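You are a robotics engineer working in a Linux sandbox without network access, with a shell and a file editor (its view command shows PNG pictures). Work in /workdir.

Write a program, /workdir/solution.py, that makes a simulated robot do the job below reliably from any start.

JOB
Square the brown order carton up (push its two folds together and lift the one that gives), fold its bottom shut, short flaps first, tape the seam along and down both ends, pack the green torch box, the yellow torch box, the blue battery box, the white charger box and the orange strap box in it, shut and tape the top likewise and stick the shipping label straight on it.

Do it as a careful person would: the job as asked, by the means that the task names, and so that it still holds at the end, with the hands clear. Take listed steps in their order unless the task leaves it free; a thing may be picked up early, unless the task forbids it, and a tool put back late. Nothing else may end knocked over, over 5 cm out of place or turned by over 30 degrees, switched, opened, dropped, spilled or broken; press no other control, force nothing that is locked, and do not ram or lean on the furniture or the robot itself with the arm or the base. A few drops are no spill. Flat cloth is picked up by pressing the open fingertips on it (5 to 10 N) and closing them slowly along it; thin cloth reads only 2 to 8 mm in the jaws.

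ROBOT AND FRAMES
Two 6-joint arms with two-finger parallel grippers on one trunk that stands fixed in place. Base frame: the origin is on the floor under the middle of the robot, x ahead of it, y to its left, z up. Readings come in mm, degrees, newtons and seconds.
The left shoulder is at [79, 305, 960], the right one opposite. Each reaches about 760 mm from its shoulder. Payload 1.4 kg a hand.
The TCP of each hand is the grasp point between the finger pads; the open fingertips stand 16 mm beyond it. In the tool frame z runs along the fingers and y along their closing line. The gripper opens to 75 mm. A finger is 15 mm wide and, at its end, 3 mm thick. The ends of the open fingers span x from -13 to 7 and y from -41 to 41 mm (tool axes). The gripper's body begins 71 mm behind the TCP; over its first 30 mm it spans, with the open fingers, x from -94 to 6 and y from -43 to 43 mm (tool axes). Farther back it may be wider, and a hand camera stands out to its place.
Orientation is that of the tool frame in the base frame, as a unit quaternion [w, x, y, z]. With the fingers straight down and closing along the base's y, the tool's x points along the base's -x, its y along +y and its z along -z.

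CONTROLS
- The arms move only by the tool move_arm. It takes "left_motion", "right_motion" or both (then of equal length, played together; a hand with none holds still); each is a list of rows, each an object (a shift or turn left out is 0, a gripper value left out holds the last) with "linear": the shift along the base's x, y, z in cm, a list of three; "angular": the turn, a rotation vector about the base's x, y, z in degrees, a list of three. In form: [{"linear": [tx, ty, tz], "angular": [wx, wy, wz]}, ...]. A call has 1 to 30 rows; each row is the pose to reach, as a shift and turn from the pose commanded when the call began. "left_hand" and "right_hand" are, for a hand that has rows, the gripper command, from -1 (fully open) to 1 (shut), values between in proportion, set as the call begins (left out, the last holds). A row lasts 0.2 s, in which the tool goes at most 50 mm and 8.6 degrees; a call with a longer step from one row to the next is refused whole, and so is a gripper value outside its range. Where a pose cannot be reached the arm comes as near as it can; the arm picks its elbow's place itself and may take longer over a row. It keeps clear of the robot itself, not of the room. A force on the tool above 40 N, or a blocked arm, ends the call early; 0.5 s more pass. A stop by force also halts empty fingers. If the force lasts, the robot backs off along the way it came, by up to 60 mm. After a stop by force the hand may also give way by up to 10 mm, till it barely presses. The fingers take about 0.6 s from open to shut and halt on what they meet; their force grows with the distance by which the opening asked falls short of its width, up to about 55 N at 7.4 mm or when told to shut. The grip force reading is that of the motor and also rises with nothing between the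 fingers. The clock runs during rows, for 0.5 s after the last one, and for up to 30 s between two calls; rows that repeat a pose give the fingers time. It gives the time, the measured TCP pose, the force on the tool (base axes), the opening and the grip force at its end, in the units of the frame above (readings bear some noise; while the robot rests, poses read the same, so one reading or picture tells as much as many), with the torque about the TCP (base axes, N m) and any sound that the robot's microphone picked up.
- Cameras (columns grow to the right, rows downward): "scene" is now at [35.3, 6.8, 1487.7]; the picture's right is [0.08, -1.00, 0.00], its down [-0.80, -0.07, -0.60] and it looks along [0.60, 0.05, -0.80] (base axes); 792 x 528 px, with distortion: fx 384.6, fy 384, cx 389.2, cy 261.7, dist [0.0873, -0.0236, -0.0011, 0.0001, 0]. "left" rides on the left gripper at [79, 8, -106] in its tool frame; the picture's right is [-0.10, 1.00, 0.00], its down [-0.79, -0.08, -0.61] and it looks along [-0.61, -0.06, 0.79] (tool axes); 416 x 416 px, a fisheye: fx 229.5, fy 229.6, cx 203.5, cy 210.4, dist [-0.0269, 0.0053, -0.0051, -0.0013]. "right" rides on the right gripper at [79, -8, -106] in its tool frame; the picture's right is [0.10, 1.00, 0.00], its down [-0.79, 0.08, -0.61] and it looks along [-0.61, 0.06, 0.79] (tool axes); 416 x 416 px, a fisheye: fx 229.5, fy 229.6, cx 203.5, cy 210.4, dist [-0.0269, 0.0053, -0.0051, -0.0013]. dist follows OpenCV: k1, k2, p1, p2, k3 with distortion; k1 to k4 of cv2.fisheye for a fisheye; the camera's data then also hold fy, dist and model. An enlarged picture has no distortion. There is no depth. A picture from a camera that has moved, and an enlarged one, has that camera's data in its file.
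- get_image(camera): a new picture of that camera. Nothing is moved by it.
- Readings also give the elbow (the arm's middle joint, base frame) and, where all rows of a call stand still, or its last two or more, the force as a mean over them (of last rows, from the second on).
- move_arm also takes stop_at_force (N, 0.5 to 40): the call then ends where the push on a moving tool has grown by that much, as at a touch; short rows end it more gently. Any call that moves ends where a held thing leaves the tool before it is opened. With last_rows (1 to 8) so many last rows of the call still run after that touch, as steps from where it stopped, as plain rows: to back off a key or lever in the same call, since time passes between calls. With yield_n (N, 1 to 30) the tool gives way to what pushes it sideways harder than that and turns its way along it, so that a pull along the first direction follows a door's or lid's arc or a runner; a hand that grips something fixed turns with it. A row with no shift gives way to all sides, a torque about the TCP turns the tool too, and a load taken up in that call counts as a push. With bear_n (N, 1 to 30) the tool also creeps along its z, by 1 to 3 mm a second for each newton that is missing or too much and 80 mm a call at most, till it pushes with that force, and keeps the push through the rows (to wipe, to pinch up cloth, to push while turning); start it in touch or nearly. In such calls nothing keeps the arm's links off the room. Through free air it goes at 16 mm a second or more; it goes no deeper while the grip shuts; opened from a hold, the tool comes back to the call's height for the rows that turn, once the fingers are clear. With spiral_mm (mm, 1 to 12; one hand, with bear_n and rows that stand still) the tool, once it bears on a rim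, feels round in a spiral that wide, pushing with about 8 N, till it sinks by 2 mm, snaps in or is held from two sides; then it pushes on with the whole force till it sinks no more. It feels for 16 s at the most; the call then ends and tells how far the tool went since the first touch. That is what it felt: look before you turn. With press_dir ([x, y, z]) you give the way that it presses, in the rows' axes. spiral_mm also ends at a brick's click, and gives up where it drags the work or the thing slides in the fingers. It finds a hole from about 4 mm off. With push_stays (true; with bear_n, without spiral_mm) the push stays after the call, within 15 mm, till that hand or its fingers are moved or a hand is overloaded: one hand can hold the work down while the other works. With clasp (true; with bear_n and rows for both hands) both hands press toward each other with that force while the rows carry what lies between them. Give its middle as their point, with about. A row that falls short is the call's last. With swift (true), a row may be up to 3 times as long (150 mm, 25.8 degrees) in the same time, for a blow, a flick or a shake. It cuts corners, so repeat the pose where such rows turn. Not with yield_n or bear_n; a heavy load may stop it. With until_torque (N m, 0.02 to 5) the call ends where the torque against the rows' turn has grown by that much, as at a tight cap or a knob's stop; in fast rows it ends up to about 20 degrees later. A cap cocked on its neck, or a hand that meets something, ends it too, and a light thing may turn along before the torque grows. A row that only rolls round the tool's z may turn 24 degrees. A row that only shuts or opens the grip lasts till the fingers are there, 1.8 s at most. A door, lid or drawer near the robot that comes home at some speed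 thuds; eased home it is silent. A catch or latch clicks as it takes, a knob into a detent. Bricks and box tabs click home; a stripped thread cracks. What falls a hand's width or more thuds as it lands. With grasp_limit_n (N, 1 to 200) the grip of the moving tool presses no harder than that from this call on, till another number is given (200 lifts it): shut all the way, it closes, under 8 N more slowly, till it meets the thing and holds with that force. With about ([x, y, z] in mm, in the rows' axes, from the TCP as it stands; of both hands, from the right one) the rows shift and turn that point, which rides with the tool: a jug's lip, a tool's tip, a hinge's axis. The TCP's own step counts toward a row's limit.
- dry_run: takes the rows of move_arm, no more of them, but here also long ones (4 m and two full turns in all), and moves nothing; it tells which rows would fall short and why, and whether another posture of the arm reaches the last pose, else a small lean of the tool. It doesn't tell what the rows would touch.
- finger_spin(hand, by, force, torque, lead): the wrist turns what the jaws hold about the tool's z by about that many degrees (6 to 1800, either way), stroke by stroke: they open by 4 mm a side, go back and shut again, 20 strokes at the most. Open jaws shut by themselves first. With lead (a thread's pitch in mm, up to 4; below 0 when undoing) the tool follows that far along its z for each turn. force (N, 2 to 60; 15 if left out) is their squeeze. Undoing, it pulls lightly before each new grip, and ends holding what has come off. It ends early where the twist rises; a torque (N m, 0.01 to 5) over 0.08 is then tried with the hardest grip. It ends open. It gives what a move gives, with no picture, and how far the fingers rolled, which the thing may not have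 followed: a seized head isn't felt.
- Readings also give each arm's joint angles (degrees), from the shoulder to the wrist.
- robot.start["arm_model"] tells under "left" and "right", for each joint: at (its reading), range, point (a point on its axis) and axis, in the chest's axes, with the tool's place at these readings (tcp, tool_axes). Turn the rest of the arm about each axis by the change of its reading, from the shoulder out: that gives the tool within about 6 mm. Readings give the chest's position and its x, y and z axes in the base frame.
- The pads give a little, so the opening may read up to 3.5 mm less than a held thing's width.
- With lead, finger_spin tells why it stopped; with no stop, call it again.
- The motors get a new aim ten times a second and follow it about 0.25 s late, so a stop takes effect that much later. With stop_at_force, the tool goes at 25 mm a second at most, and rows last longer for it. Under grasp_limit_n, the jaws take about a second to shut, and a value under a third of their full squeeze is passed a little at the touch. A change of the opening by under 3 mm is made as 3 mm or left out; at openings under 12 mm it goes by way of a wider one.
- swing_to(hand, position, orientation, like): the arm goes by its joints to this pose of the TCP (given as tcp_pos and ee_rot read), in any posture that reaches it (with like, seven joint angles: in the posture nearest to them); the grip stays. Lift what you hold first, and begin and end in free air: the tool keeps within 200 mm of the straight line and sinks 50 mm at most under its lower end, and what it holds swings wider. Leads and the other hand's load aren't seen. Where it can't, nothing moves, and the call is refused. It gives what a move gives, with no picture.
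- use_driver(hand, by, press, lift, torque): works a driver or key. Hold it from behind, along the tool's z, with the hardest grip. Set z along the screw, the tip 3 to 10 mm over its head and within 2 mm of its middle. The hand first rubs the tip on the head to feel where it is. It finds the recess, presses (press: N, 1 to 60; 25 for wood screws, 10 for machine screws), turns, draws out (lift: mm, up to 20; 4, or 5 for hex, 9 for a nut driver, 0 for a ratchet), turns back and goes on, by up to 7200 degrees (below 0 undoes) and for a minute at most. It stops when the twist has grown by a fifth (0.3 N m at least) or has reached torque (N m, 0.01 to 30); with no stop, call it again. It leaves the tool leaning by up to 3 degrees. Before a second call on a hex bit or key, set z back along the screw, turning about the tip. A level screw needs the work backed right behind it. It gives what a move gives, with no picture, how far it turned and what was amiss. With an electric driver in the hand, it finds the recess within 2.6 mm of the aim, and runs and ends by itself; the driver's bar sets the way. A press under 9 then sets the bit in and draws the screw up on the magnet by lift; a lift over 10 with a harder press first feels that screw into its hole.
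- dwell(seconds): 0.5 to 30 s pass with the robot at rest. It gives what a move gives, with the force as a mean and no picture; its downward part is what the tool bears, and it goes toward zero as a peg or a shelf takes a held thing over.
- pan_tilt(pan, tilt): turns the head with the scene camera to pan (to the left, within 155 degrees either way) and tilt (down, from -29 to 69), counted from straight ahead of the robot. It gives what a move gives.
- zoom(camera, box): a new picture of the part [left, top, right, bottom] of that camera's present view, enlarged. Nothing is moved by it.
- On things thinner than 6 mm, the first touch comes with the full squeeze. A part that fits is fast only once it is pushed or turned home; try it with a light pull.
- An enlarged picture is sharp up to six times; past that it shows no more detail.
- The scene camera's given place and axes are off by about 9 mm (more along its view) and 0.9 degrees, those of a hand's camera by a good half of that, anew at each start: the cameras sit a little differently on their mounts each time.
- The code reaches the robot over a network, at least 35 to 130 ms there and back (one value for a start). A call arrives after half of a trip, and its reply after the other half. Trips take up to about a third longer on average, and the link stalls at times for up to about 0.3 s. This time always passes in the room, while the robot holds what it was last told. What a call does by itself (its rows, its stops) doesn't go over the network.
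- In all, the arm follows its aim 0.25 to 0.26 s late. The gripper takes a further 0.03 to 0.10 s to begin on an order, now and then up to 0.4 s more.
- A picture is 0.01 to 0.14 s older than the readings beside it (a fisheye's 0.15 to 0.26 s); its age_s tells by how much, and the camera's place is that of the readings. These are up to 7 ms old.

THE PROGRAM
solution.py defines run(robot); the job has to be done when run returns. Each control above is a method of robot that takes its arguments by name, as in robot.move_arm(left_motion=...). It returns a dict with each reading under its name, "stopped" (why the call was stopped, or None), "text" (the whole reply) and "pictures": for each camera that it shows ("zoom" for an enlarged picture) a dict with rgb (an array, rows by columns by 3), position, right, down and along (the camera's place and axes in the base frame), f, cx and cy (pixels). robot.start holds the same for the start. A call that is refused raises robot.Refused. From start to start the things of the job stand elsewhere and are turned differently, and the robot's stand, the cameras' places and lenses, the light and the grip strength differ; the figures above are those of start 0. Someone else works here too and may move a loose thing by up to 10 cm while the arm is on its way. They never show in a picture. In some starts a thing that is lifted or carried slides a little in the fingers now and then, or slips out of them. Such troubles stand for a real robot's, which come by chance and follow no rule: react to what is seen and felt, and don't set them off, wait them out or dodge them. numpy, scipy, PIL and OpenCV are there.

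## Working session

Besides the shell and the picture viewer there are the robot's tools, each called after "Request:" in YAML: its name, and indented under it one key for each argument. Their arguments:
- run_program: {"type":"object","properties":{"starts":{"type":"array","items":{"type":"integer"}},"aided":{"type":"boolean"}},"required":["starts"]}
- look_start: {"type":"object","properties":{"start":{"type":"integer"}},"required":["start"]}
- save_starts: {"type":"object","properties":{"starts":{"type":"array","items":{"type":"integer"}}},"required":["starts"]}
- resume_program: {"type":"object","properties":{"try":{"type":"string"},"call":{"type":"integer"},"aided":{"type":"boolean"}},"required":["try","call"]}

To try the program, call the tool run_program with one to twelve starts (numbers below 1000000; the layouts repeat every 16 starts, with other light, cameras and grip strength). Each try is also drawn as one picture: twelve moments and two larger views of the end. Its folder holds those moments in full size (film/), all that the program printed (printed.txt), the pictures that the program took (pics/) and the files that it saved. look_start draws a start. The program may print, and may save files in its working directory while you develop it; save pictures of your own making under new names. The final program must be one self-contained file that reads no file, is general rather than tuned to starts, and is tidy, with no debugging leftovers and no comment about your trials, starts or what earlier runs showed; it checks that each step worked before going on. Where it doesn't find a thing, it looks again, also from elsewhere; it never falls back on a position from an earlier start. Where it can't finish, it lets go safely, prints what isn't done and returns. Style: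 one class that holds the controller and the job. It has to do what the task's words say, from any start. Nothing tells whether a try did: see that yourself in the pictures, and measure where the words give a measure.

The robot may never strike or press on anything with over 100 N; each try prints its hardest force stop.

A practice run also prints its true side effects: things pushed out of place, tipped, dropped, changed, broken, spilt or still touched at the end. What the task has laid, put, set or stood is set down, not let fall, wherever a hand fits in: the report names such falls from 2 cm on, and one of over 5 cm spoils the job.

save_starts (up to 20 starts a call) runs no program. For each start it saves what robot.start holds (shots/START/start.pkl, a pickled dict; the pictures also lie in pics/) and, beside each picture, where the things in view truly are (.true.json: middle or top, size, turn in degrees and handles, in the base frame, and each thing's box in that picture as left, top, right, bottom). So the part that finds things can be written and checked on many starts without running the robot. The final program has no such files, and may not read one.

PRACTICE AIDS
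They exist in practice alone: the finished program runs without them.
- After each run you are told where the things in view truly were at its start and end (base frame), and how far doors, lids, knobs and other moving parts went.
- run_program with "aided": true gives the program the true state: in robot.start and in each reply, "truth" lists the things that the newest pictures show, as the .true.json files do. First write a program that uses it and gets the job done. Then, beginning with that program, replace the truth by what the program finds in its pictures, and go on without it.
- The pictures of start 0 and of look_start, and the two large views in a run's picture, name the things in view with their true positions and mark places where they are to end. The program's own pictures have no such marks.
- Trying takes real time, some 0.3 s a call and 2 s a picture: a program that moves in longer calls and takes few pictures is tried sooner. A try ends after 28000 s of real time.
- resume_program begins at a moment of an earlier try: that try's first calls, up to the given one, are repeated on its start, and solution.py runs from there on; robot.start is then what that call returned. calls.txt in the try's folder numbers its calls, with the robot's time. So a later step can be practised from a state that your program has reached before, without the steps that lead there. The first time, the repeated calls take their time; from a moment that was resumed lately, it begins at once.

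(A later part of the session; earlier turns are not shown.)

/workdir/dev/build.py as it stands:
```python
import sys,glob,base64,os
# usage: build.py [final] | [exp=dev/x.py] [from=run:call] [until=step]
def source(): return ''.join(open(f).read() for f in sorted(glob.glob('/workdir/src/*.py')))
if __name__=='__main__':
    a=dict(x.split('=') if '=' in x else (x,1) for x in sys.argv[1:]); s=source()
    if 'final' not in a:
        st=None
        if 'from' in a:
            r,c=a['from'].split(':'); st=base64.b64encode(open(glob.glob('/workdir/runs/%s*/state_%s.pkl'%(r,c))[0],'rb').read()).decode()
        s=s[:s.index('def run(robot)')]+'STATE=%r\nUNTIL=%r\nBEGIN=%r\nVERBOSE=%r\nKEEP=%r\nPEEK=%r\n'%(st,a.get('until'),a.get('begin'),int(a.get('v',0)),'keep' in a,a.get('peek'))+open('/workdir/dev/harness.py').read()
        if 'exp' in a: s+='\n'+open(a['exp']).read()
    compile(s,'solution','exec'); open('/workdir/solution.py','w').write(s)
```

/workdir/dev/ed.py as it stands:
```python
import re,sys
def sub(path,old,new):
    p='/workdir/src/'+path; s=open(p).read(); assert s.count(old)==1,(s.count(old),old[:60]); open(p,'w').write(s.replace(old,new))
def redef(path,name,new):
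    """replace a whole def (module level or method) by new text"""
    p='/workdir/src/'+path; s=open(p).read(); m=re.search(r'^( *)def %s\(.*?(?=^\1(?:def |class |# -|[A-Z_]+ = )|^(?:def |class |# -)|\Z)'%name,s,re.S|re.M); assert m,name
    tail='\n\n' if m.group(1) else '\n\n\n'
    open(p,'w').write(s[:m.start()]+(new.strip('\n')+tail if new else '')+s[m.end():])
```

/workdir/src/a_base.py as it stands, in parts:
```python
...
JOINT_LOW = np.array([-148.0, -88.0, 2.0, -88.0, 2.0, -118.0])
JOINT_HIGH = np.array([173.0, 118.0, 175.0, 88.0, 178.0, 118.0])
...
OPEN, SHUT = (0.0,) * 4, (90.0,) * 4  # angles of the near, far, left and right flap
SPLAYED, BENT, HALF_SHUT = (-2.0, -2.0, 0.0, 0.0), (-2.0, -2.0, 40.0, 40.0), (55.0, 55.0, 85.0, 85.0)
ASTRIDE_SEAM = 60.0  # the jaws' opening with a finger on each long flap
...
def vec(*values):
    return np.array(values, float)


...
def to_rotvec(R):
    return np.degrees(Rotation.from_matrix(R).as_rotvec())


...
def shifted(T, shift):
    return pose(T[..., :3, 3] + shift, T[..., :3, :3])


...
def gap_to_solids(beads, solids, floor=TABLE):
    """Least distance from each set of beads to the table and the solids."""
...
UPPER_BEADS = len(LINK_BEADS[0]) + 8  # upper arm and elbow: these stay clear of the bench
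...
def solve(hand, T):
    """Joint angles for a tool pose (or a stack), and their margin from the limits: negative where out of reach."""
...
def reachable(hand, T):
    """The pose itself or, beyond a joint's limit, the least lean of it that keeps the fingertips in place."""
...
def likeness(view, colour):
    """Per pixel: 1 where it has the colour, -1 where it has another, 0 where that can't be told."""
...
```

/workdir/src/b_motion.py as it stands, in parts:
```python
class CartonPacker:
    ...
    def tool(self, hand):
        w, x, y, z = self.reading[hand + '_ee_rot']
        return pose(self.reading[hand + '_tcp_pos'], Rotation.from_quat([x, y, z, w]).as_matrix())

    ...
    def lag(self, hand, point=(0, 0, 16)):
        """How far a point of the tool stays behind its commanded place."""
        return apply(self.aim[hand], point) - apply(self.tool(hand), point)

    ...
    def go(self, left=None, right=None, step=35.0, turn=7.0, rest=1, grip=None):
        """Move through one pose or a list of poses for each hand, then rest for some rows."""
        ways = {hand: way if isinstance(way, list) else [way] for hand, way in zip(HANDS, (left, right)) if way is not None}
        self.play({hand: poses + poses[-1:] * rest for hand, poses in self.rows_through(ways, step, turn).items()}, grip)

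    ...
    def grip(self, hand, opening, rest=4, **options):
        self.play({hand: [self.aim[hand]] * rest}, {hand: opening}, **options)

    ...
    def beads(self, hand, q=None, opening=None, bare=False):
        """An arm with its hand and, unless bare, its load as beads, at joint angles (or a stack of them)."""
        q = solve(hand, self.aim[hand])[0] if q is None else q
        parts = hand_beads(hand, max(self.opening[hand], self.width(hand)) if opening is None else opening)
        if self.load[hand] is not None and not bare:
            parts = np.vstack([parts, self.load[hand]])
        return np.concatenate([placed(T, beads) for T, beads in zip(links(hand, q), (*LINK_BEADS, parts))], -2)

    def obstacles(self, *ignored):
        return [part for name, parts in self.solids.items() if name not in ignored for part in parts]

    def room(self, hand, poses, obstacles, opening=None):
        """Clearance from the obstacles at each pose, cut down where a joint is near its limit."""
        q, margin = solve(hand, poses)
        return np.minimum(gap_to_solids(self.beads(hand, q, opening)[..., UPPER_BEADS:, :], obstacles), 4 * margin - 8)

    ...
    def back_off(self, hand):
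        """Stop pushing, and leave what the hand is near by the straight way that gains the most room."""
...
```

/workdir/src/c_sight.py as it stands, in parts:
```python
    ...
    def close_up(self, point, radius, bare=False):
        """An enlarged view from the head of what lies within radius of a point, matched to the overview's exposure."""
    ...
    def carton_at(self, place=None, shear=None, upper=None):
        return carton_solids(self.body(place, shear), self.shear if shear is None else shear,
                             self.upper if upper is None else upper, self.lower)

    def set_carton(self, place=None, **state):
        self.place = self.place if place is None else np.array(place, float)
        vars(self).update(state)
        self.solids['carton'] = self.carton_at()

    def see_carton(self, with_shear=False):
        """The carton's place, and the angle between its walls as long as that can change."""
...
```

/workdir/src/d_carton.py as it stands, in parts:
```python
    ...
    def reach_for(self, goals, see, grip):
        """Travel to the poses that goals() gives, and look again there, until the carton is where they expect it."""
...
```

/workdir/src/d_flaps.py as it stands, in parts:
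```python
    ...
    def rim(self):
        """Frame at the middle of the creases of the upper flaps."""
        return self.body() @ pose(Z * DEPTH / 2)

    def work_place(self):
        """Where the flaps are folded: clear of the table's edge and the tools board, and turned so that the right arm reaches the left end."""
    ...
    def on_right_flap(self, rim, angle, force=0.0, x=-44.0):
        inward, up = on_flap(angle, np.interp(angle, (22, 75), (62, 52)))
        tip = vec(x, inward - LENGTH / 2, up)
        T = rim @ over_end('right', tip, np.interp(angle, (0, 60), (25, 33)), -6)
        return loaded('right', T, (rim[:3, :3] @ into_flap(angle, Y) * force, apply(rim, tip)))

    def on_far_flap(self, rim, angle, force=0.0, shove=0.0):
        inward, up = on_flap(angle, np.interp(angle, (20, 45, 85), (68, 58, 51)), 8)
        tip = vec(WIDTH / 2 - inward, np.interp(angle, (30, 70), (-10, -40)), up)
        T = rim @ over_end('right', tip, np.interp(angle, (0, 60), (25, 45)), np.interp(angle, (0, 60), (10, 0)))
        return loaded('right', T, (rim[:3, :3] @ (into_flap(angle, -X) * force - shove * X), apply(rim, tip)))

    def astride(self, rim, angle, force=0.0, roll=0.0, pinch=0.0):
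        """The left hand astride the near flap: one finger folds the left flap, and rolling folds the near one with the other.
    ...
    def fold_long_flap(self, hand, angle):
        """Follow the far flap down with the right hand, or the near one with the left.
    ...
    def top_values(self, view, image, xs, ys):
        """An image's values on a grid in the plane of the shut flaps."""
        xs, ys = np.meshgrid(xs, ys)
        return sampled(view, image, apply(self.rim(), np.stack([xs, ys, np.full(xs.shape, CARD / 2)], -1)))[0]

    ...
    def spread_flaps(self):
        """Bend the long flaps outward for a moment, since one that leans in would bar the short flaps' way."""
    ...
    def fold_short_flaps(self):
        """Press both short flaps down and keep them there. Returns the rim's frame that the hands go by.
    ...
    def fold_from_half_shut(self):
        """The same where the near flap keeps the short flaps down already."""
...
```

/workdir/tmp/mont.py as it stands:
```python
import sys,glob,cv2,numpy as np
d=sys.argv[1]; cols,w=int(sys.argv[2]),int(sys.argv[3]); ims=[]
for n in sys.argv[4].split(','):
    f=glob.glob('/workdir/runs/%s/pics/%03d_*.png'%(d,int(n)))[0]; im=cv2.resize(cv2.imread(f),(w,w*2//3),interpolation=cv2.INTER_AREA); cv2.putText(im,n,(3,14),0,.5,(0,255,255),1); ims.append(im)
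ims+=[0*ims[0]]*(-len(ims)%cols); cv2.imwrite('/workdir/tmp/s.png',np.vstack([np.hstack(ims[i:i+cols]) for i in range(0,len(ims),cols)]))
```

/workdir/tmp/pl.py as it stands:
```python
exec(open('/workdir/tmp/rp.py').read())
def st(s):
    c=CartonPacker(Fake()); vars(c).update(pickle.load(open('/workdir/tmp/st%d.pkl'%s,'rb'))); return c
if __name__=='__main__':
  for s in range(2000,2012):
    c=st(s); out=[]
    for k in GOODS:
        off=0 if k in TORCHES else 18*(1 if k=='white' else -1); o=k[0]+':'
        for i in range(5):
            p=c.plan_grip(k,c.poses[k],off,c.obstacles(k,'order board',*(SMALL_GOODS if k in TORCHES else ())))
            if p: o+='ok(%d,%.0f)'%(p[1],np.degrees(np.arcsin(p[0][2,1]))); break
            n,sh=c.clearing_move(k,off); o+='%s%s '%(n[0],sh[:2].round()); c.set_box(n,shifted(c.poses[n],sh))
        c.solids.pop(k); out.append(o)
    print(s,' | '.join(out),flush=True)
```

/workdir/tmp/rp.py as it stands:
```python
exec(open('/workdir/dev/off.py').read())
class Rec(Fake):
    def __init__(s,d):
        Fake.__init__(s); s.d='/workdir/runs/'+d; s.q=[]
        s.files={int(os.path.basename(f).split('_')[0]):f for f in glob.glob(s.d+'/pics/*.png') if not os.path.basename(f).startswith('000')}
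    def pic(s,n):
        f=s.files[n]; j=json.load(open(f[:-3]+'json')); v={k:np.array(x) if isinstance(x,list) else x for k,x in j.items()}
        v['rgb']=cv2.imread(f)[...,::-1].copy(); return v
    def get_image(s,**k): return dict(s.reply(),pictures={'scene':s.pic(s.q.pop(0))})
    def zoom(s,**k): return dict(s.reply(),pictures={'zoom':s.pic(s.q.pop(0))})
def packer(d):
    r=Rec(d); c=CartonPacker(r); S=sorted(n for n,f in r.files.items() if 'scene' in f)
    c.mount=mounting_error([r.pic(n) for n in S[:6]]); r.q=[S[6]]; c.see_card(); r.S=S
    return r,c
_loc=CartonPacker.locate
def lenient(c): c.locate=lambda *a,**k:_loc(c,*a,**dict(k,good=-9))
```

View /workdir/tmp/s1.png

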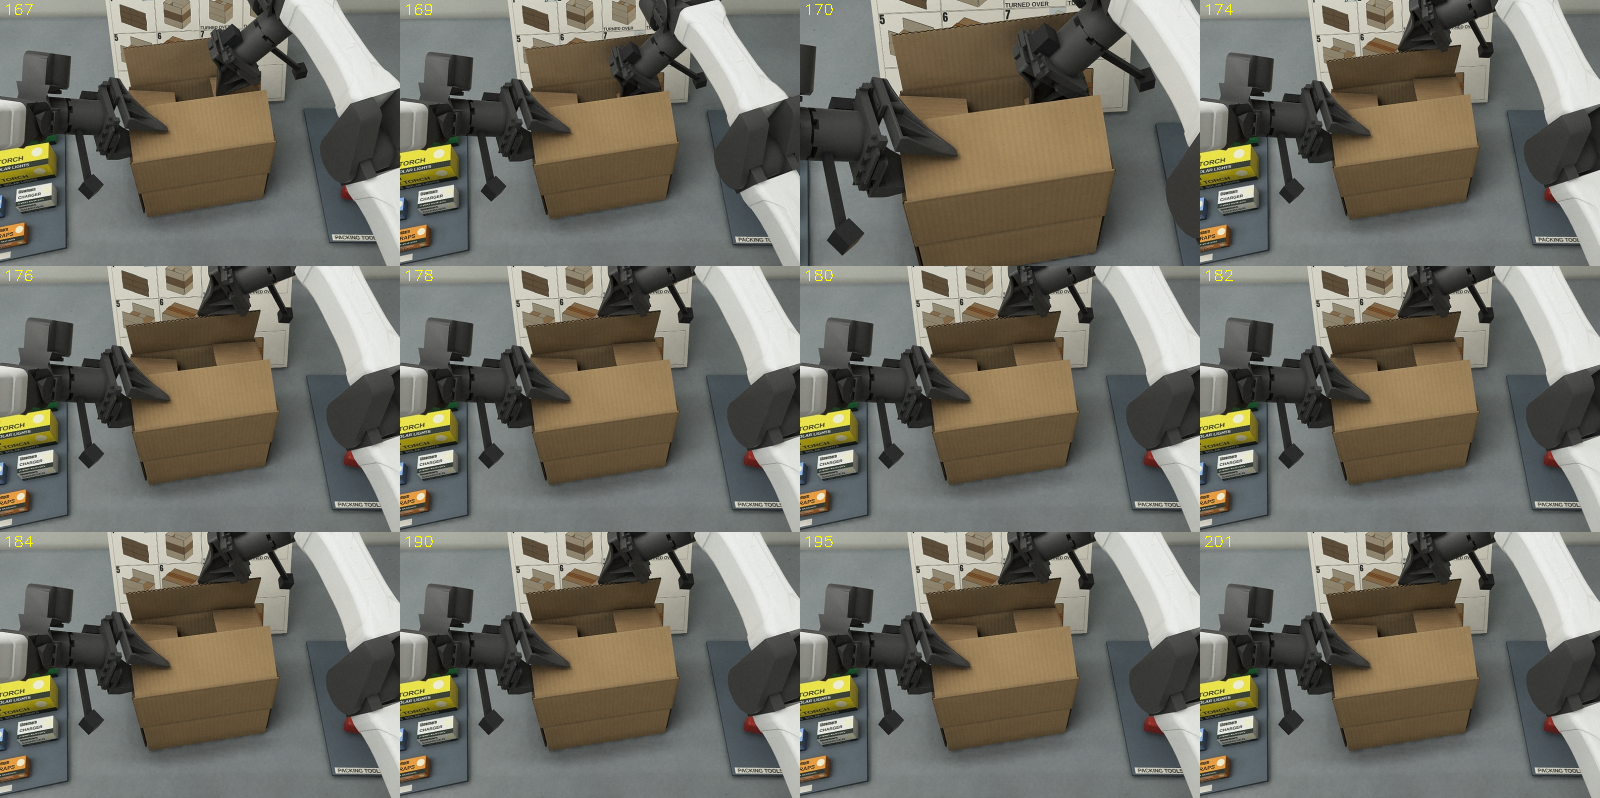

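View /workdir/tmp/s2.png

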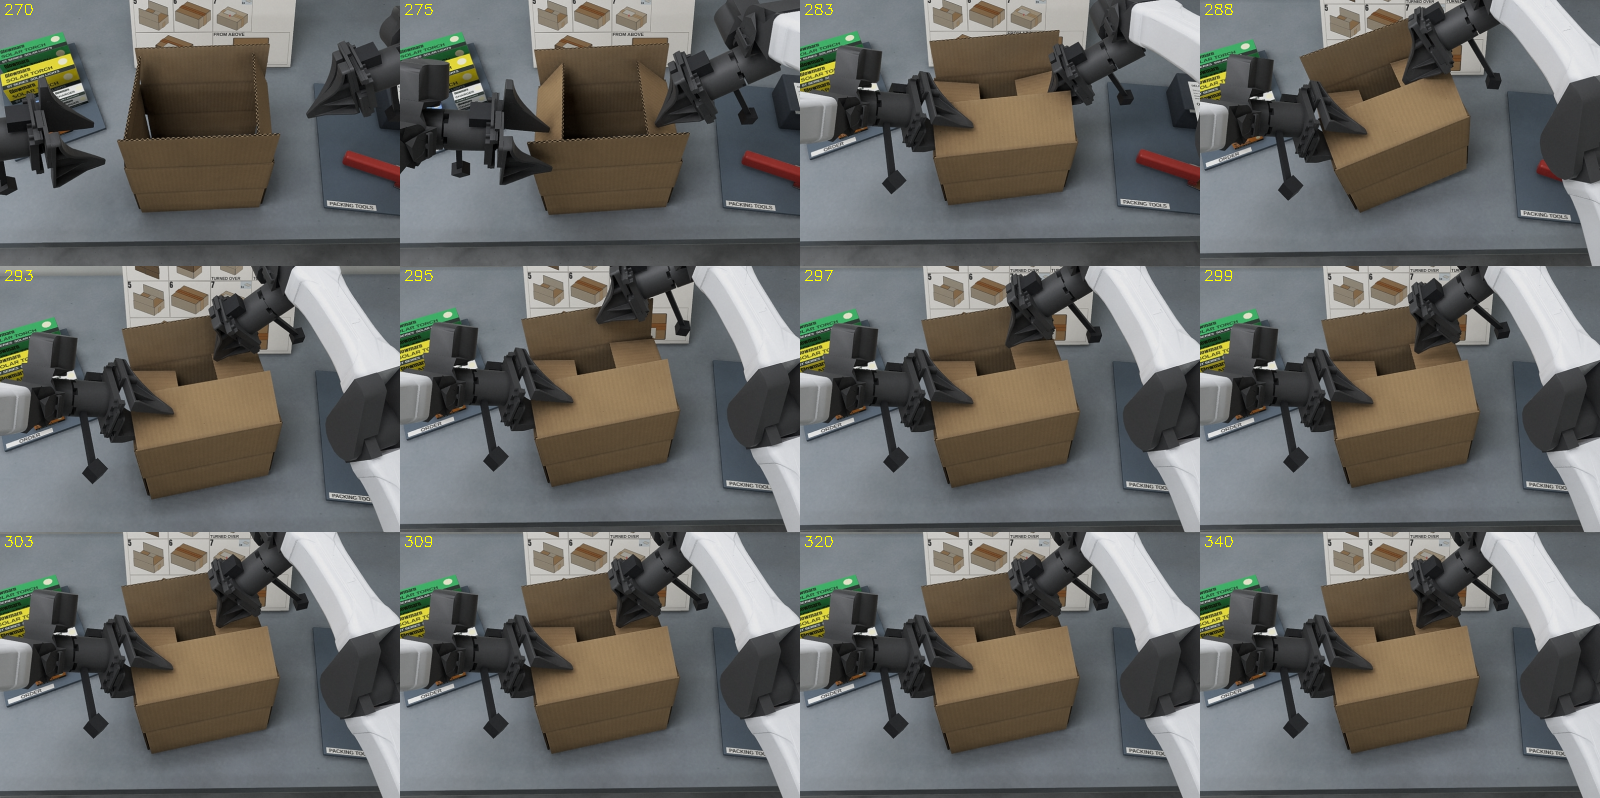

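```bash
cd /workdir; python3 tmp/mont.py 172_start2028 4 400 149,151,161,165; grep -n "^WIDTH\|^LENGTH\|FLAP\|LENGTH, WIDTH" src/a_base.py | head; grep -n "def over_end" -A14 src/*.py; grep -n "def on_flap" -A6 src/*.py; grep -n "def hand_beads" -A16 src/*.py; grep -n "def within_reach\|def reachable" -A16 src/*.py; sed -n 55,125p src/b_motion.py; ls runs/172_start2028 | head -20; grep -n "def carton_solids\|def carton_at" -A22 src/*.py
```

```text
36:LENGTH, WIDTH, DEPTH, FLAP, CARD = 250.0, 180.0, 96.5, 90.0, 3.5
309:            solids.append(solid(hinge, (0, 0, end * FLAP / 2), (CARD, span - 3, FLAP)))
src/a_base.py:323:def over_end(hand, tip, pitch, slew, roll=0.0, across=0.0):
src/a_base.py-324-    """A hand that points in over its end of the carton; tip lies `across` from its jaws' middle, toward the far side."""
src/a_base.py-325-    side = SIDE[hand]
src/a_base.py-326-    return at_tip(tip, rot(Z, side * slew) @ rot(X, side * pitch) @ rot(Y, roll) @ frame(-side * Y, -Z), 5, side * across)
src/a_base.py-327-
src/a_base.py-328-
src/a_base.py-329-def gun_on_seam(y, z, lean, slew, tilt):
src/a_base.py-330-    """The gun with its roller at (y, z), leaning ahead along the seam."""
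src/a_base.py-331-    R = rot(Z, slew) @ rot(Y, tilt) @ rot(X, -lean) @ frame(-X, -Z)
src/a_base.py-332-    return pose(vec(0, y, z) - R @ ROLLER, R)
src/a_base.py-333-
src/a_base.py-334-
src/a_base.py-335-def handle_grip(slant=None):
src/a_base.py-336-    """The tool's pose in the gun's frame: the plain grip, or the reversed one for taping with the fingers at a slant."""
src/a_base.py-337-    return pose((-52, -17, -6), rot(Y, -15) @ DOWN if slant is None else rot(Y, slant) @ frame(-Z, X))
src/a_base.py:313:def on_flap(angle, reach, off=5.0):
src/a_base.py-314-    """How far inward and upward of its crease a point lies that is just off a flap's outer face."""
src/a_base.py-315-    sin, cos = np.sin(np.radians(angle)), np.cos(np.radians(angle))
src/a_base.py-316-    return reach * sin - off * cos, reach * cos + off * sin
src/a_base.py-317-
src/a_base.py-318-
src/a_base.py-319-def into_flap(angle, inward):
src/a_base.py:280:def hand_beads(hand, opening):
src/a_base.py-281-    camera = (85, 8 * SIDE[hand], -118)
src/a_base.py-282-    parts = [((-44, 0, -170), (-44, 0, -95), 31), ((-20, -20, -80), (-20, 20, -80), 27), ((-68, -20, -80), (-68, 20, -80), 27),
src/a_base.py-283-             ((-90, 0, -112), (-90, 0, -112), 22), (camera, camera, 24), ((15, 0, -118), (55, 0, -118), 14)]
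src/a_base.py-284-    for side in (1, -1):
src/a_base.py-285-        for back, z, out, radius in ((-72, -55, 10, 15), (-38, -33, 6, 12), (-20, -12, 3, 8), (0, 9, 1, 6)):
src/a_base.py-286-            y = side * (opening / 2 + out)
src/a_base.py-287-            parts.append(((back, y, z), (7 - radius, y, z), radius))
src/a_base.py-288-    return strung(*parts)
src/a_base.py-289-
src/a_base.py-290-
src/a_base.py-291-def at_tip(tip, R, x=-3.0, y=0.0):
src/a_base.py-292-    """Tool pose that has the given point of its fingertips at tip."""
src/a_base.py-293-    return pose(tip - R @ vec(x, y, 16), R)
src/a_base.py-294-
src/a_base.py-295-
src/a_base.py-296-# ---------------------------------------------------------------- the things
src/a_base.py:258:def within_reach(hand, T, axis):
src/a_base.py-259-    """The pose, turned about an axis through the TCP by as little as brings it within reach."""
src/a_base.py-260-    poses = pose(T[:3, 3], rot(axis, np.arange(0, 40, 2)) @ T[:3, :3])
src/a_base.py-261-    return poses[np.minimum(solve(hand, poses)[1], 6).argmax()]
src/a_base.py-262-
src/a_base.py-263-
src/a_base.py:264:def reachable(hand, T):
src/a_base.py-265-    """The pose itself or, beyond a joint's limit, the least lean of it that keeps the fingertips in place."""
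src/a_base.py-266-    def miss(q):
src/a_base.py-267-        P = forward(hand, q)
src/a_base.py-268-        return np.concatenate([apply(P, (0, 0, 12)) - apply(T, (0, 0, 12)), 0.5 * to_rotvec(P[:3, :3] @ T[:3, :3].T)])
src/a_base.py-269-
src/a_base.py-270-    q, margin = solve(hand, T)
src/a_base.py-271-    if margin >= 0:
src/a_base.py-272-        return T
src/a_base.py-273-    low = np.maximum(JOINT_LOW, (-180, -180, 20, -180, 0, -180))
src/a_base.py-274-    nearest = least_squares(miss, q.clip(low + 1, JOINT_HIGH - 1), bounds=(low + 0.1, JOINT_HIGH - 0.1))
src/a_base.py-275-    if np.linalg.norm(nearest.fun) > 10:
src/a_base.py-276-        raise RuntimeError(f'the {hand} arm does not reach that far')
src/a_base.py-277-    return forward(hand, nearest.x)
src/a_base.py-278-
src/a_base.py-279-
src/a_base.py-280-def hand_beads(hand, opening):
    def play(self, rows, grip=None, **options):
        """Run rows of poses, given by hand, with the grippers set to the given openings."""
        self.opening.update(grip or {})
        for snags in range(8):
            before = self.aim
            trouble, rows = self.send(rows, grip or {}, options)
            if not trouble:
                return
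            hand = 'left' if '(left hand)' in trouble else 'right'
            if 'left the tool' not in trouble:
                break
            if self.load[hand] is not None:
                self.call('dwell', seconds=1.5)
                if self.width(hand) < 12:
                    self.load[hand] = None
                break
            # Nothing was meant to be held: the jaws only came free of something that they touched.
            if snags:
                grip = {**(grip or {}), hand: min(self.opening[hand] + 3, FULL_OPENING)}
                self.opening.update(grip)
            lags = sum(np.linalg.norm(np.array(poses[:30])[:, :3, 3] - self.aim[hand][:3, 3], axis=1) for hand, poses in rows.items())
            rows = self.rows_through({**{hand: [T] for hand, T in before.items()}, **{hand: poses[lags.argmin():] for hand, poses in rows.items()}})
        raise RuntimeError(trouble)

    def send(self, rows, grip, options):
        """Returns what stopped the rows, if anything did, and the rows from that call on."""
        while any(rows.values()):
            arguments = {hand + '_hand': float(1 - 2 * opening / FULL_OPENING) for hand, opening in grip.items()}
            for hand, poses in rows.items():
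                A = self.aim[hand]
                arguments[hand + '_motion'] = [
                    {'linear': ((T[:3, 3] - A[:3, 3]) / 10).tolist(), 'angular': to_rotvec(T[:3, :3] @ A[:3, :3].T).tolist()}
                    for T in poses[:30]]
            reply = self.call('move_arm', **arguments, **options)
            shortfalls, done = re.findall(r'(left|right) hand out of reach.*?row (\d+).*?short by ([\d.]+) mm', reply['text']), 30
            for hand, row, distance in shortfalls:
                self.drift[hand] += float(distance) + 1
                done = min(done, int(row))
            untouched = f"row {len(rows.get('right', ())[:30])} (right hand): the arm was blocked;"
            if self.load['right'] is not None and untouched in (reply['stopped'] or ''):
                self.drift = dict.fromkeys(HANDS, 1.0)  # all rows ran and no contact is told of: that is the sag under the gun
            elif reply['stopped'] or shortfalls and max(self.drift.values()) > 30:
                self.aim, self.drift = {hand: self.tool(hand) for hand in HANDS}, dict.fromkeys(HANDS, 1.0)
                self.anchor(*HANDS)
                return reply['stopped'] or 'an arm cannot go where it should', rows
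            self.aim = {**self.aim, **{hand: poses[:done][-1] for hand, poses in rows.items()}}
            rows = {hand: poses[done:] for hand, poses in rows.items()}
            if not shortfalls:
                self.anchor(*HANDS if reply['stopped'] else rows)
        return None, rows

    def anchor(self, *hands):
        """Rows are relative, so where the robot's commanded pose has drifted from the aim, this brings it back."""
        for hand in filter(self.drift.get, hands):
            x, y, z, w = Rotation.from_matrix(self.aim[hand][:3, :3]).as_quat().tolist()
            with contextlib.suppress(RuntimeError):
                self.call('swing_to', hand=hand, position=self.aim[hand][:3, 3].tolist(), orientation=[w, x, y, z],
                          like=self.reading[hand + '_joint angles'])
                self.drift[hand] = 0.0

    def rows_through(self, ways, step=35.0, turn=7.0):
        """Rows that lead straight through each hand's list of poses; step and turn limit a row."""
        rows, at = {hand: [] for hand in ways}, self.aim
        for index in range(max(map(len, ways.values()))):
            to = {hand: reachable(hand, way[min(index, len(way) - 1)]) for hand, way in ways.items()}
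            count = max(1, int(np.ceil(max(rows_between(at[hand], to[hand], step, turn) for hand in ways) - 1e-6)))
            for hand in ways:
                rows[hand] += [reachable(hand, blend(at[hand], to[hand], (row + 1) / count)) for row in range(count)]
            at = to
        return rows

calls.txt
film
film.png
pics
printed.txt
solution.py
src/a_base.py:298:def carton_solids(body, shear, upper, lower):
src/a_base.py-299-    """Walls and flaps. body is at the middle of the walls, with z along the tube and y along its length."""
src/a_base.py-300-    across, along = WIDTH / 2 * np.sin(np.radians(shear)), WIDTH / 2 * np.cos(np.radians(shear))
src/a_base.py-301-    walls = ((level(-across, along, 180, 0), LENGTH, DEPTH), (level(across, -along, 0, 0), LENGTH, DEPTH),
src/a_base.py-302-             (level(0, LENGTH / 2, shear, 0), WIDTH, DEPTH - 8), (level(0, -LENGTH / 2, shear + 180, 0), WIDTH, DEPTH - 8))
src/a_base.py-303-    solids = []
src/a_base.py-304-    for (wall, span, depth), up, down in zip(walls, upper, lower):
src/a_base.py-305-        wall = body @ wall @ pose((CARD / 2, 0, 0))
src/a_base.py-306-        solids.append(solid(wall, (0, 0, 0), (CARD, span + CARD, depth)))
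src/a_base.py-307-        for end, angle in ((1, up), (-1, down)):
src/a_base.py-308-            hinge = wall @ pose((0, 0, end * depth / 2), rot(Y, -end * angle))
src/a_base.py-309-            solids.append(solid(hinge, (0, 0, end * FLAP / 2), (CARD, span - 3, FLAP)))
src/a_base.py-310-    return solids
src/a_base.py-311-
src/a_base.py-312-
src/a_base.py-313-def on_flap(angle, reach, off=5.0):
src/a_base.py-314-    """How far inward and upward of its crease a point lies that is just off a flap's outer face."""
src/a_base.py-315-    sin, cos = np.sin(np.radians(angle)), np.cos(np.radians(angle))
src/a_base.py-316-    return reach * sin - off * cos, reach * cos + off * sin
src/a_base.py-317-
src/a_base.py-318-
src/a_base.py-319-def into_flap(angle, inward):
src/a_base.py-320-    return inward * np.cos(np.radians(angle)) - Z * np.sin(np.radians(angle))
--
src/c_sight.py:107:    def carton_at(self, place=None, shear=None, upper=None):
src/c_sight.py-108-        return carton_solids(self.body(place, shear), self.shear if shear is None else shear,
src/c_sight.py-109-                             self.upper if upper is None else upper, self.lower)
src/c_sight.py-110-
src/c_sight.py-111-    def set_carton(self, place=None, **state):
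src/c_sight.py-112-        self.place = self.place if place is None else np.array(place, float)
src/c_sight.py-113-        vars(self).update(state)
src/c_sight.py-114-        self.solids['carton'] = self.carton_at()
src/c_sight.py-115-
src/c_sight.py-116-    def see_carton(self, with_shear=False):
src/c_sight.py-117-        """The carton's place, and the angle between its walls as long as that can change."""
src/c_sight.py-118-        def model(x, y, yaw, shear=self.shear):
src/c_sight.py-119-            return [corners(self.carton_at((x, y, yaw), shear))]
src/c_sight.py-120-
src/c_sight.py-121-        def scoring(view):
src/c_sight.py-122-            flaps = [solid(self.rim(), (15, 0, 55), (WIDTH + 50, LENGTH + 50, 110))] if self.upper == HALF_SHUT else []
src/c_sight.py-123-            contents = [solid(self.rim(), (0, 0, -35), (WIDTH, LENGTH - 40, 0))] if self.packed else []
src/c_sight.py-124-            if self.packed and self.upper == SHUT:
src/c_sight.py-125-                contents = [solid(self.label_place(), (0, 0, 0), (LABEL_SIZE[0] + 50, LABEL_SIZE[1] + 40, 0))]
src/c_sight.py-126-            score = likeness(view, 'brown') * (outline(view, corners(flaps)) == 0)
src/c_sight.py-127-            score = np.where(outline(view, corners(self.solids['card'])) > 0, score.clip(-1, 0), score)
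src/c_sight.py-128-            return [np.where(outline(view, corners(contents)) > 0, score.clip(0), score)]
src/c_sight.py-129-
```

View /workdir/tmp/s.png

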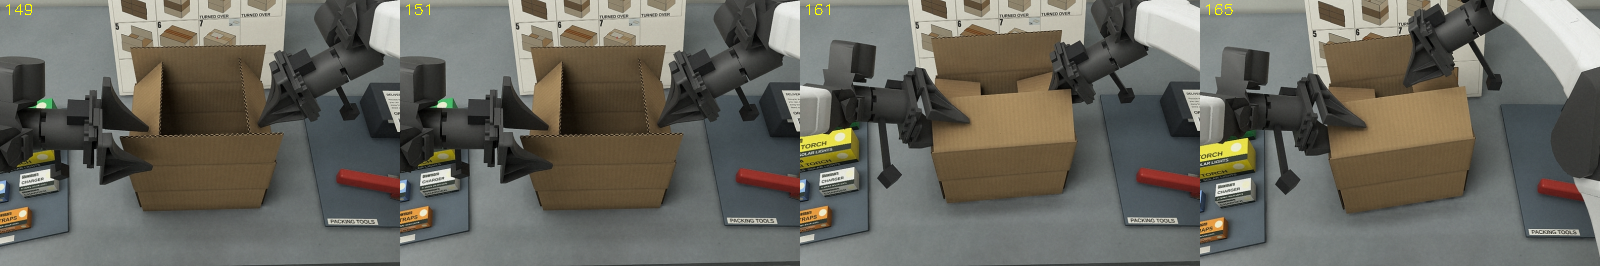

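```bash
cd /workdir; cat > tmp/t6.py <<'E'
exec(open('/workdir/tmp/pl.py').read().split("if __name__")[0])
import sys
np.set_printoptions(linewidth=220,suppress=True)
def path(c,rim,shifts): return np.array([shifted(c.on_far_flap(rim, -20), rim[:3, :3] @ s) for s in shifts])
print(JOINT_LOW,JOINT_HIGH)
for n in range(2000,2012):
  c=st(n)
  for lower in (OPEN,SHUT):
    c.lower=lower; p=c.work_place(); c.set_carton(p); rim=c.rim()
    P=path(c,rim,((-96,-170,8),(-30,-165,22),(0,-110,22),(10,-135,22),(20,-135,22),(20,-110,22),(20,-60,24),(10,-60,24),(20,0,24),(10,0,24),(0,0,24),(0,0,6)))
    q,m=solve('right',P)
    lean=[]
    for T in P:
        try: R=reachable('right',T); lean.append(np.linalg.norm(to_rotvec(R[:3,:3]@T[:3,:3].T)))
        except RuntimeError: lean.append(99)
    b=c.beads('right',q,0)[...,UPPER_BEADS:,:]
    print(n,'O' if lower==OPEN else 'S',p.round(),m.round(),np.round(lean),gap_to_solids(b,c.obstacles('carton')).round())
  if n==2000: print(q.round())
E
timeout 100 python3 tmp/t6.py
```

```text
[-148.  -88.    2.  -88.    2. -118.] [173. 118. 175.  88. 178. 118.]
2000 O [438.   0.   1.] [24. 19. 20. 10.  3.  7. 11. 17. 10. 16. 22. 28.] [0. 0. 0. 0. 0. 0. 0. 0. 0. 0. 0. 0.] [170. 164. 178. 165. 163. 173. 202. 204. 229. 229. 229. 211.]
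2000 S [447.   0.   3.] [23. 24. 26. 19. 13. 17. 22. 28. 21. 28. 32. 32.] [0. 0. 0. 0. 0. 0. 0. 0. 0. 0. 0. 0.] [110.  83. 107.  88.  86. 104. 136. 136. 144. 144. 144. 126.]
[[ -3.  31.  92.  48.  25. -81.]
 [ -2.  44.  67.  57.  26. -77.]
 [  5.  48.  61.  47.  28. -63.]
 [  2.  53.  51.  56.  27. -69.]
 [  2.  57.  44.  60.  27. -69.]
 [  5.  55.  49.  52.  28. -64.]
 [ 10.  53.  54.  41.  30. -53.]
 [ 11.  50.  60.  38.  30. -53.]
 [ 17.  54.  53.  32.  34. -44.]
 [ 17.  51.  59.  29.  34. -43.]
 [ 17.  48.  65.  26.  34. -43.]
 [ 17.  49.  67.  23.  34. -43.]]
2001 O [438.   0.   1.] [24. 19. 20. 10.  3.  7. 11. 17. 10. 16. 22. 28.] [0. 0. 0. 0. 0. 0. 0. 0. 0. 0. 0. 0.] [135. 146. 150. 147. 147. 149. 166. 167. 198. 199. 199. 186.]
2001 S [447.   0.   3.] [23. 24. 26. 19. 13. 17. 22. 28. 21. 28. 32. 32.] [0. 0. 0. 0. 0. 0. 0. 0. 0. 0. 0. 0.] [ 45.  58.  65.  59.  59.  65.  95.  95. 136. 136. 136. 118.]
2002 O [438.  45.   4.] [25. 21. 11.  2. -5. -2. -1.  6. -4.  2.  8. 14.] [0. 0. 0. 0. 1. 1. 0. 0. 1. 0. 0. 0.] [139. 146. 152. 148. 145. 151. 173. 172. 204. 206. 206. 192.]
2002 S [447.  51.  11.] [ 23.   9.   1. -10. -17. -13.  -8.  -1.  -7.  -1.   6.   9.] [0. 0. 0. 3. 4. 3. 2. 0. 2. 0. 0. 0.] [ 44.  59.  82.  65.  63.  79. 118. 120. 135. 138. 138. 120.]
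2003 O [438.   0.   1.] [24. 19. 20. 10.  3.  7. 11. 17. 10. 16. 22. 28.] [0. 0. 0. 0. 0. 0. 0. 0. 0. 0. 0. 0.] [170. 160. 172. 160. 159. 168. 196. 197. 228. 228. 228. 210.]
2003 S [447.   0.   3.] [23. 24. 26. 19. 13. 17. 22. 28. 21. 28. 32. 32.] [0. 0. 0. 0. 0. 0. 0. 0. 0. 0. 0. 0.] [102.  77.  99.  81.  80.  96. 136. 136. 143. 143. 143. 125.]
2004 O [438.   0.   1.] [24. 19. 20. 10.  3.  7. 11. 17. 10. 16. 22. 28.] [0. 0. 0. 0. 0. 0. 0. 0. 0. 0. 0. 0.] [169. 171. 202. 188. 189. 204. 229. 229. 232. 232. 232. 214.]
2004 S [447.   0.   3.] [23. 24. 26. 19. 13. 17. 22. 28. 21. 28. 32. 32.] [0. 0. 0. 0. 0. 0. 0. 0. 0. 0. 0. 0.] [101. 102. 134. 132. 133. 134. 144. 144. 144. 144. 144. 126.]
2005 O [438.   0.   1.] [24. 19. 20. 10.  3.  7. 11. 17. 10. 16. 22. 28.] [0. 0. 0. 0. 0. 0. 0. 0. 0. 0. 0. 0.] [151. 151. 165. 156. 156. 165. 193. 193. 227. 227. 227. 210.]
2005 S [447.   0.   3.] [23. 24. 26. 19. 13. 17. 22. 28. 21. 28. 32. 32.] [0. 0. 0. 0. 0. 0. 0. 0. 0. 0. 0. 0.] [ 68.  64.  94.  78.  78.  95. 136. 135. 142. 142. 142. 125.]
2006 O [438.   0.   1.] [24. 19. 20. 10.  3.  7. 11. 17. 10. 16. 22. 28.] [0. 0. 0. 0. 0. 0. 0. 0. 0. 0. 0. 0.] [155. 166. 197. 182. 183. 198. 228. 227. 232. 232. 232. 214.]
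2006 S [447.   0.   3.] [23. 24. 26. 19. 13. 17. 22. 28. 21. 28. 32. 32.] [0. 0. 0. 0. 0. 0. 0. 0. 0. 0. 0. 0.] [ 81.  96. 134. 123. 123. 134. 143. 142. 144. 144. 144. 126.]
2007 O [438.   0.   1.] [24. 19. 20. 10.  3.  7. 11. 17. 10. 16. 22. 28.] [0. 0. 0. 0. 0. 0. 0. 0. 0. 0. 0. 0.] [149. 152. 170. 160. 160. 171. 201. 200. 230. 230. 229. 212.]
2007 S [447.   0.   3.] [23. 24. 26. 19. 13. 17. 22. 28. 21. 28. 32. 32.] [0. 0. 0. 0. 0. 0. 0. 0. 0. 0. 0. 0.] [ 66.  67. 103.  87.  88. 106. 136. 136. 144. 144. 144. 126.]
2008 O [438.   0.   1.] [24. 19. 20. 10.  3.  7. 11. 17. 10. 16. 22. 28.] [0. 0. 0. 0. 0. 0. 0. 0. 0. 0. 0. 0.] [132. 146. 150. 147. 147. 151. 161. 168. 163. 171. 179. 169.]
2008 S [447.   0.   3.] [23. 24. 26. 19. 13. 17. 22. 28. 21. 28. 32. 32.] [0. 0. 0. 0. 0. 0. 0. 0. 0. 0. 0. 0.] [ 44.  58.  67.  62.  65.  71. 101.  99. 105. 113. 121. 111.]
2009 O [438.   0.   1.] [24. 19. 20. 10.  3.  7. 11. 17. 10. 16. 22. 28.] [0. 0. 0. 0. 0. 0. 0. 0. 0. 0. 0. 0.] [135. 148. 163. 154. 154. 162. 189. 189. 197. 206. 214. 203.]
2009 S [447.   0.   3.] [23. 24. 26. 19. 13. 17. 22. 28. 21. 28. 32. 32.] [0. 0. 0. 0. 0. 0. 0. 0. 0. 0. 0. 0.] [ 49.  62.  89.  74.  76.  91. 130. 129. 135. 140. 140. 123.]
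2010 O [438.  27.   3.] [24. 21. 15.  5. -1.  2.  4. 11.  2.  8. 14. 20.] [0. 0. 0. 0. 0. 0. 0. 0. 0. 0. 0. 0.] [169. 153. 153. 147. 146. 151. 167. 169. 198. 199. 201. 188.]
2010 S [447.  33.   8.] [23. 20. 12.  1. -6. -2.  3. 10.  3. 10. 17. 20.] [0. 0. 0. 0. 2. 1. 0. 0. 0. 0. 0. 0.] [ 78.  58.  70.  61.  58.  69. 102. 102. 136. 136. 136. 118.]
2011 O [438.   0.   1.] [24. 19. 20. 10.  3.  7. 11. 17. 10. 16. 22. 28.] [0. 0. 0. 0. 0. 0. 0. 0. 0. 0. 0. 0.] [144. 146. 154. 149. 149. 154. 176. 176. 212. 211. 211. 198.]
2011 S [447.   0.   3.] [23. 24. 26. 19. 13. 17. 22. 28. 21. 28. 32. 32.] [0. 0. 0. 0. 0. 0. 0. 0. 0. 0. 0. 0.] [ 56.  59.  75.  64.  65.  77. 113. 112. 137. 136. 136. 118.]
```

```bash
cd /workdir; grep -n "ASTRIDE_SEAM =\|ASTRIDE_SEAM,\|HALF_SHUT\|holding_flaps\|fold_flaps" src/*.py | cut -c1-190; grep -n "def succeeds" -B2 -A40 src/z_end.py; grep -n "def reach_for" -A18 src/*.py; grep -n "def back_off" -A14 src/*.py;  grep -n "def solve" -A28 src/a_base.py | tail -8
```

```text
src/a_base.py:38:SPLAYED, BENT, HALF_SHUT = (-2.0, -2.0, 0.0, 0.0), (-2.0, -2.0, 40.0, 40.0), (55.0, 55.0, 85.0, 85.0)
src/a_base.py:39:ASTRIDE_SEAM = 60.0  # the jaws' opening with a finger on each long flap
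src/b_motion.py:22:        self.holding_flaps = False
src/c_sight.py:122:            flaps = [solid(self.rim(), (15, 0, 55), (WIDTH + 50, LENGTH + 50, 110))] if self.upper == HALF_SHUT else []
src/c_sight.py:131:                                        good=0.3 if self.upper in (BENT, HALF_SHUT) else 0.55)
src/d_flaps.py:168:        self.set_carton(upper=HALF_SHUT)
src/d_flaps.py:196:    def fold_flaps(self):
src/d_flaps.py:200:        if self.upper == HALF_SHUT:
src/d_flaps.py:209:        self.holding_flaps = True
src/e_tape.py:247:        if not self.holding_flaps:
src/e_tape.py:251:        if not self.holding_flaps:
src/e_tape.py:255:        self.holding_flaps = True
src/e_tape.py:273:        self.holding_flaps = False
src/z_end.py:6:                ('fold the bottom shut', self.fold_flaps),
src/z_end.py:10:                ('fold the top shut', self.fold_flaps),
src/z_end.py:19:        hands = ('right',) if self.holding_flaps else HANDS
src/z_end.py:25:            if not self.holding_flaps:
src/z_end.py:46:                self.holding_flaps = False
28-        self.park(*hands)
29-
30:    def succeeds(self, name, step, tries=6):
31-        for self.attempt in range(tries):
32-            try:
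33-                if self.attempt:
34-                    self.let_go()
35-                    self.overview()
36-                step()
37-                return True
38-            except RuntimeError as trouble:
39-                print(f'Trouble in trying to {name}: {trouble}')
40-        return False
41-
42-    def work(self):
43-        steps = self.steps()
44-        for index, (name, step) in enumerate(steps):
45-            if not self.succeeds(name, step):
46-                self.holding_flaps = False
47-                self.succeeds('let go', self.let_go)
48-                print('Not done:', '; '.join(name for name, _ in steps[index:]))
49-                return
50-        print('The carton is packed, taped and labelled.')
51-
52-
53-def run(robot):
54-    CartonPacker(robot).work()
src/d_carton.py:25:    def reach_for(self, goals, see, grip):
src/d_carton.py-26-        """Travel to the poses that goals() gives, and look again there, until the carton is where they expect it."""
src/d_carton.py-27-        for _ in range(4):
src/d_carton.py-28-            before = self.place
src/d_carton.py-29-            self.travel(**goals(), grip=grip)
src/d_carton.py-30-            see()
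src/d_carton.py-31-            if np.linalg.norm((self.place - before) * (1, 1, 2.5)) < 15:
src/d_carton.py-32-                return
src/d_carton.py-33-        raise RuntimeError('the carton does not stay put')
src/d_carton.py-34-
src/d_carton.py-35-    def pop(self):
src/d_carton.py-36-        """Push the folds of the flat carton together, lifting the right one, until it gives.
src/d_carton.py-37-
src/d_carton.py-38-        It gives most readily with the left fold pushed low down and the right one high up, so both hands lean to the left,
src/d_carton.py-39-        for which the carton is first taken a little away from the boxes.
src/d_carton.py-40-        Returns the heights at which the hands felt the table, and the carton's base frame.
src/d_carton.py-41-        """
src/d_carton.py-42-        def start(height):
src/d_carton.py-43-            pair = self.at_folds(self.base_frame(), 2, 0, (6, -4), apart=12)
src/b_motion.py:230:    def back_off(self, hand):
src/b_motion.py-231-        """Stop pushing, and leave what the hand is near by the straight way that gains the most room."""
src/b_motion.py-232-        T = self.tool(hand)
src/b_motion.py-233-        directions = (Z, -T[:3, 2], Z - T[:3, 2], Z + SIDE[hand] * Y, Z - X, Z - SIDE[hand] * Y, SIDE[hand] * Y)
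src/b_motion.py-234-        ways = np.array([[shifted(T, distance * unit(direction)) for distance in (0, 10, 25, 45, 70, 100)] for direction in directions])
src/b_motion.py-235-        rooms = np.minimum(self.room(hand, ways, self.obstacles()), 30)
src/b_motion.py-236-        best = rooms.sum(1).argmax()
src/b_motion.py-237-        self.go(**{hand: list(ways[best, :rooms[best].argmax() + 1])}, step=12)
src/b_motion.py-238-
src/b_motion.py-239-    def park(self, *hands):
src/b_motion.py-240-        self.travel(**{hand: PARKED for hand in hands or HANDS})
src/b_motion.py-241-
239-
240-def jacobian(hand, q, point):
241-    """Joint torques (N m) per newton pushed at a point."""
242-    upper, fore, wrist, tool = links(hand, q)
243-    sign, hub = -SIDE[hand], apply(wrist, (0, 0, 74))
244-    axes = [sign * Z, upper[:3, 1], upper[:3, 1], upper[:3, 1], sign * wrist[:3, 0], sign * tool[:3, 2]]
245-    pivots = [vec(60, -300 * sign, 960), upper[:3, 3], fore[:3, 3], wrist[:3, 3], hub, hub]
246-    return np.cross(axes, point - np.array(pivots)) / 1000
```

```bash
cd /workdir; cat > tmp/e6.py <<'E'
exec(open('/workdir/dev/ed.py').read())
redef('d_flaps.py','fold_far_flap','''    def far_flap_is_down(self):
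        """It is once its half of the opening looks as brown and bright as the near flap: the inside is darker."""
        view, ys = self.close_up(self.rim()[:3, 3], 170), np.arange(-15, 21, 5)
        near, far = (np.median(self.top_values(view, view['tones'][2], np.arange(x, x + 31, 5), ys)) for x in (-55, 45))
        return near - far < 0.38 and np.median(self.top_values(view, likeness(view, 'brown'), np.arange(45, 76, 5), ys)) >= 0

    def by_far_flap(self, *shifts):
        """Poses of the right hand, set off from its place behind the far flap along the rim's axes."""
        rim = self.rim()
        return [shifted(self.on_far_flap(rim, -20), rim[:3, :3] @ shift) for shift in shifts]

    def fold_far_flap(self):
        """The right fingers go round the flap's end and fold it from behind. It may lean out, so after a miss they go wider."""
        for wide in (17, 26, 32, 22):
            self.go(right=[shifted(self.tool('right'), 8 * Z), *self.by_far_flap((-96, -170, 8))], step=25)
            self.see_carton()
            with contextlib.suppress(RuntimeError):
                self.go(right=self.by_far_flap((-30, -170, 20), (wide, -142, 20)), step=25, rest=2)
                self.go(right=self.by_far_flap((wide, -70, 22), (wide - 7, 0, 24), (wide - 13, 0, 6)), step=25, rest=2)
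                if np.linalg.norm(self.lag('right')[:2]) < 28:
                    self.fold_long_flap('right', 0)
                    if self.far_flap_is_down():
                        return
        raise RuntimeError('the far flap does not stay down')
''')
redef('d_flaps.py','fold_from_open','''    def fold_over_short_flaps(self, rim, aside):
        """Fold the near flap half over the short flaps, take the right hand aside, and fold the far flap, on which it stays."""
        try:
            self.go(left=[self.astride(rim, 96, 6.7, *stage) for stage in ((30, 1), (50, 3), (65, 4), (80, 4.5), (100, 5.5))],
                    step=10, turn=5, grip={'left': 45})
            self.grip('left', 49, rest=1)  # jaws that opened last count as empty, so the flap may shift in them
            self.see_carton()
            self.go(right=aside, step=25, rest=0)
            self.fold_far_flap()
        except RuntimeError:
            self.back_off('right')
            raise
        finally:
            self.go(left=[self.astride(rim, 92, 0, 70), self.astride(rim, 88, 0, 40), shifted(self.astride(rim, 88, 0, 5), 15 * Z)],
                    step=12, grip={'left': ASTRIDE_SEAM})

    def fold_from_open(self):
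        self.spread_flaps()
        rim = self.fold_short_flaps()
        self.go(right=[self.on_right_flap(rim, *stage) for stage in ((70, 2), (40, 0), (40, 0, 25), (70, 3.5, 25), (100, 5.7, 25))], step=12)
        self.set_carton(upper=HALF_SHUT)
        self.fold_over_short_flaps(rim, self.on_right_flap(rim, 80, 0, 25))
''')
redef('d_flaps.py','fold_from_half_shut','''    def fold_from_half_shut(self):
        """Where the near flap keeps the short flaps down already, the left hand goes astride it again from its end."""
        def start():
            rim = self.rim()
            return {'left': shifted(self.astride(rim, 78, 0, 20), 75 * rim[:3, 1] + 12 * Z), 'right': self.by_far_flap((-96, -170, 8))[0]}

        self.reach_for(start, self.see_carton, grip={'left': 70, 'right': 0})
        rim = self.rim()
        self.go(left=[shifted(self.astride(rim, 78, 0, 20), 12 * Z), self.astride(rim, 96, 6.7, 20)], step=10, rest=2)
        self.fold_over_short_flaps(rim, self.aim['right'])
''')
E
python3 tmp/e6.py; python3 dev/build.py final; python3 tmp/lint.py; python3 -c "import solution"; diff bak/src_172/d_flaps.py src/d_flaps.py | grep -c .; grep -n "opening" src/d_flaps.py
cat > tmp/t7.py <<'E'
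exec(open('/workdir/tmp/pl.py').read().split("if __name__")[0])
np.set_printoptions(linewidth=220,suppress=True)
c=st(2008)
for lower in (OPEN,SHUT):
  for y in (0,45,78):
    c.lower=lower; c.set_carton(vec(438,y,1+.07*y) if lower==OPEN else vec(447,y,3+.15*y),upper=HALF_SHUT); rim=c.rim(); out=[]
    for wide in (17,26,32):
        lean=[]
        for T in c.by_far_flap((-96,-170,8),(-30,-170,20),(wide,-142,20),(wide,-70,22),(wide-7,0,24),(wide-13,0,6)):
            try: R=reachable('right',T); lean.append(round(np.linalg.norm(to_rotvec(R[:3,:3]@T[:3,:3].T))))
            except RuntimeError: lean.append(99)
        out.append(lean)
    P=np.array([shifted(c.astride(rim, 78, 0, 20), 75 * rim[:3, 1] + 12 * Z),shifted(c.astride(rim, 78, 0, 20), 12 * Z),c.astride(rim, 96, 6.7, 20)])
    q,m=solve('left',P); b=c.beads('left',q,70)[...,UPPER_BEADS:,:]
    print(lower==OPEN,y,out,m.round(),gap_to_solids(b,c.obstacles()).round(),gap_to_solids(b[:2],c.carton_at(upper=(27,27,80,80))).round(),c.room('right',np.array(c.by_far_flap((-96,-170,8))),c.obstacles(),0).round())
E
timeout 100 python3 tmp/t7.py
```

```text
unused def __init__
2364 lines; longest 155
82
41:    def on_near_flap(self, rim, angle, force=0.0, shove=0.0, beyond=0.0, opening=ASTRIDE_SEAM):
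45:        T = rim @ over_end('left', tip, np.interp(angle, (0, 60), (35, 40)), 0, 0, -opening / 2 - 1)
62:        on_it = functools.partial(self.on_near_flap, opening=self.opening[hand]) if hand == 'left' else self.on_far_flap
84:        """It is once its half of the opening looks as brown and bright as the near flap: the inside is darker."""
True 0 [[0, 0, 0, 0, 0, 0], [0, 0, 0, 0, 0, 0], [0, 0, 1, 0, 0, 0]] [13. 21. 25.] [37. -9. -5.] [36. 17.] [59.]
True 45 [[0, 0, 1, 0, 0, 0], [0, 0, 2, 1, 1, 0], [0, 0, 3, 2, 2, 0]] [13. 18. 23.] [37. -9. -8.] [36. 17.] [59.]
True 78 [[0, 0, 3, 2, 3, 0], [0, 0, 4, 4, 5, 2], [0, 0, 5, 5, 6, 3]] [14. 16. 21.] [37. -9. -9.] [36. 17.] [59.]
False 0 [[0, 0, 0, 0, 0, 0], [0, 0, 0, 0, 0, 0], [0, 0, 0, 0, 0, 0]] [14. 23. 27.] [37. -9. -8.] [36. 17.] [44.]
False 45 [[0, 0, 3, 1, 0, 0], [0, 0, 4, 2, 1, 0], [0, 0, 5, 3, 2, 0]] [14. 24. 26.] [ 37.  -9. -10.] [36. 17.] [48.]
False 78 [[0, 2, 8, 6, 5, 3], [0, 2, 10, 8, 7, 5], [0, 2, 11, 9, 8, 6]] [14. 23. 21.] [37. -9. -9.] [36. 17.] [59.]
```

```bash
cd /workdir; cp solution.py bak/final_173.py; cp -r src bak/src_173; python3 -m pyflakes solution.py 2>&1 | head -5; grep -n "truth\|open(\|imwrite\|pickle" solution.py | head
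```

```text
python3.13: No module named pyflakes
1549:    def fold_from_open(self):
1574:            self.fold_from_open()
```

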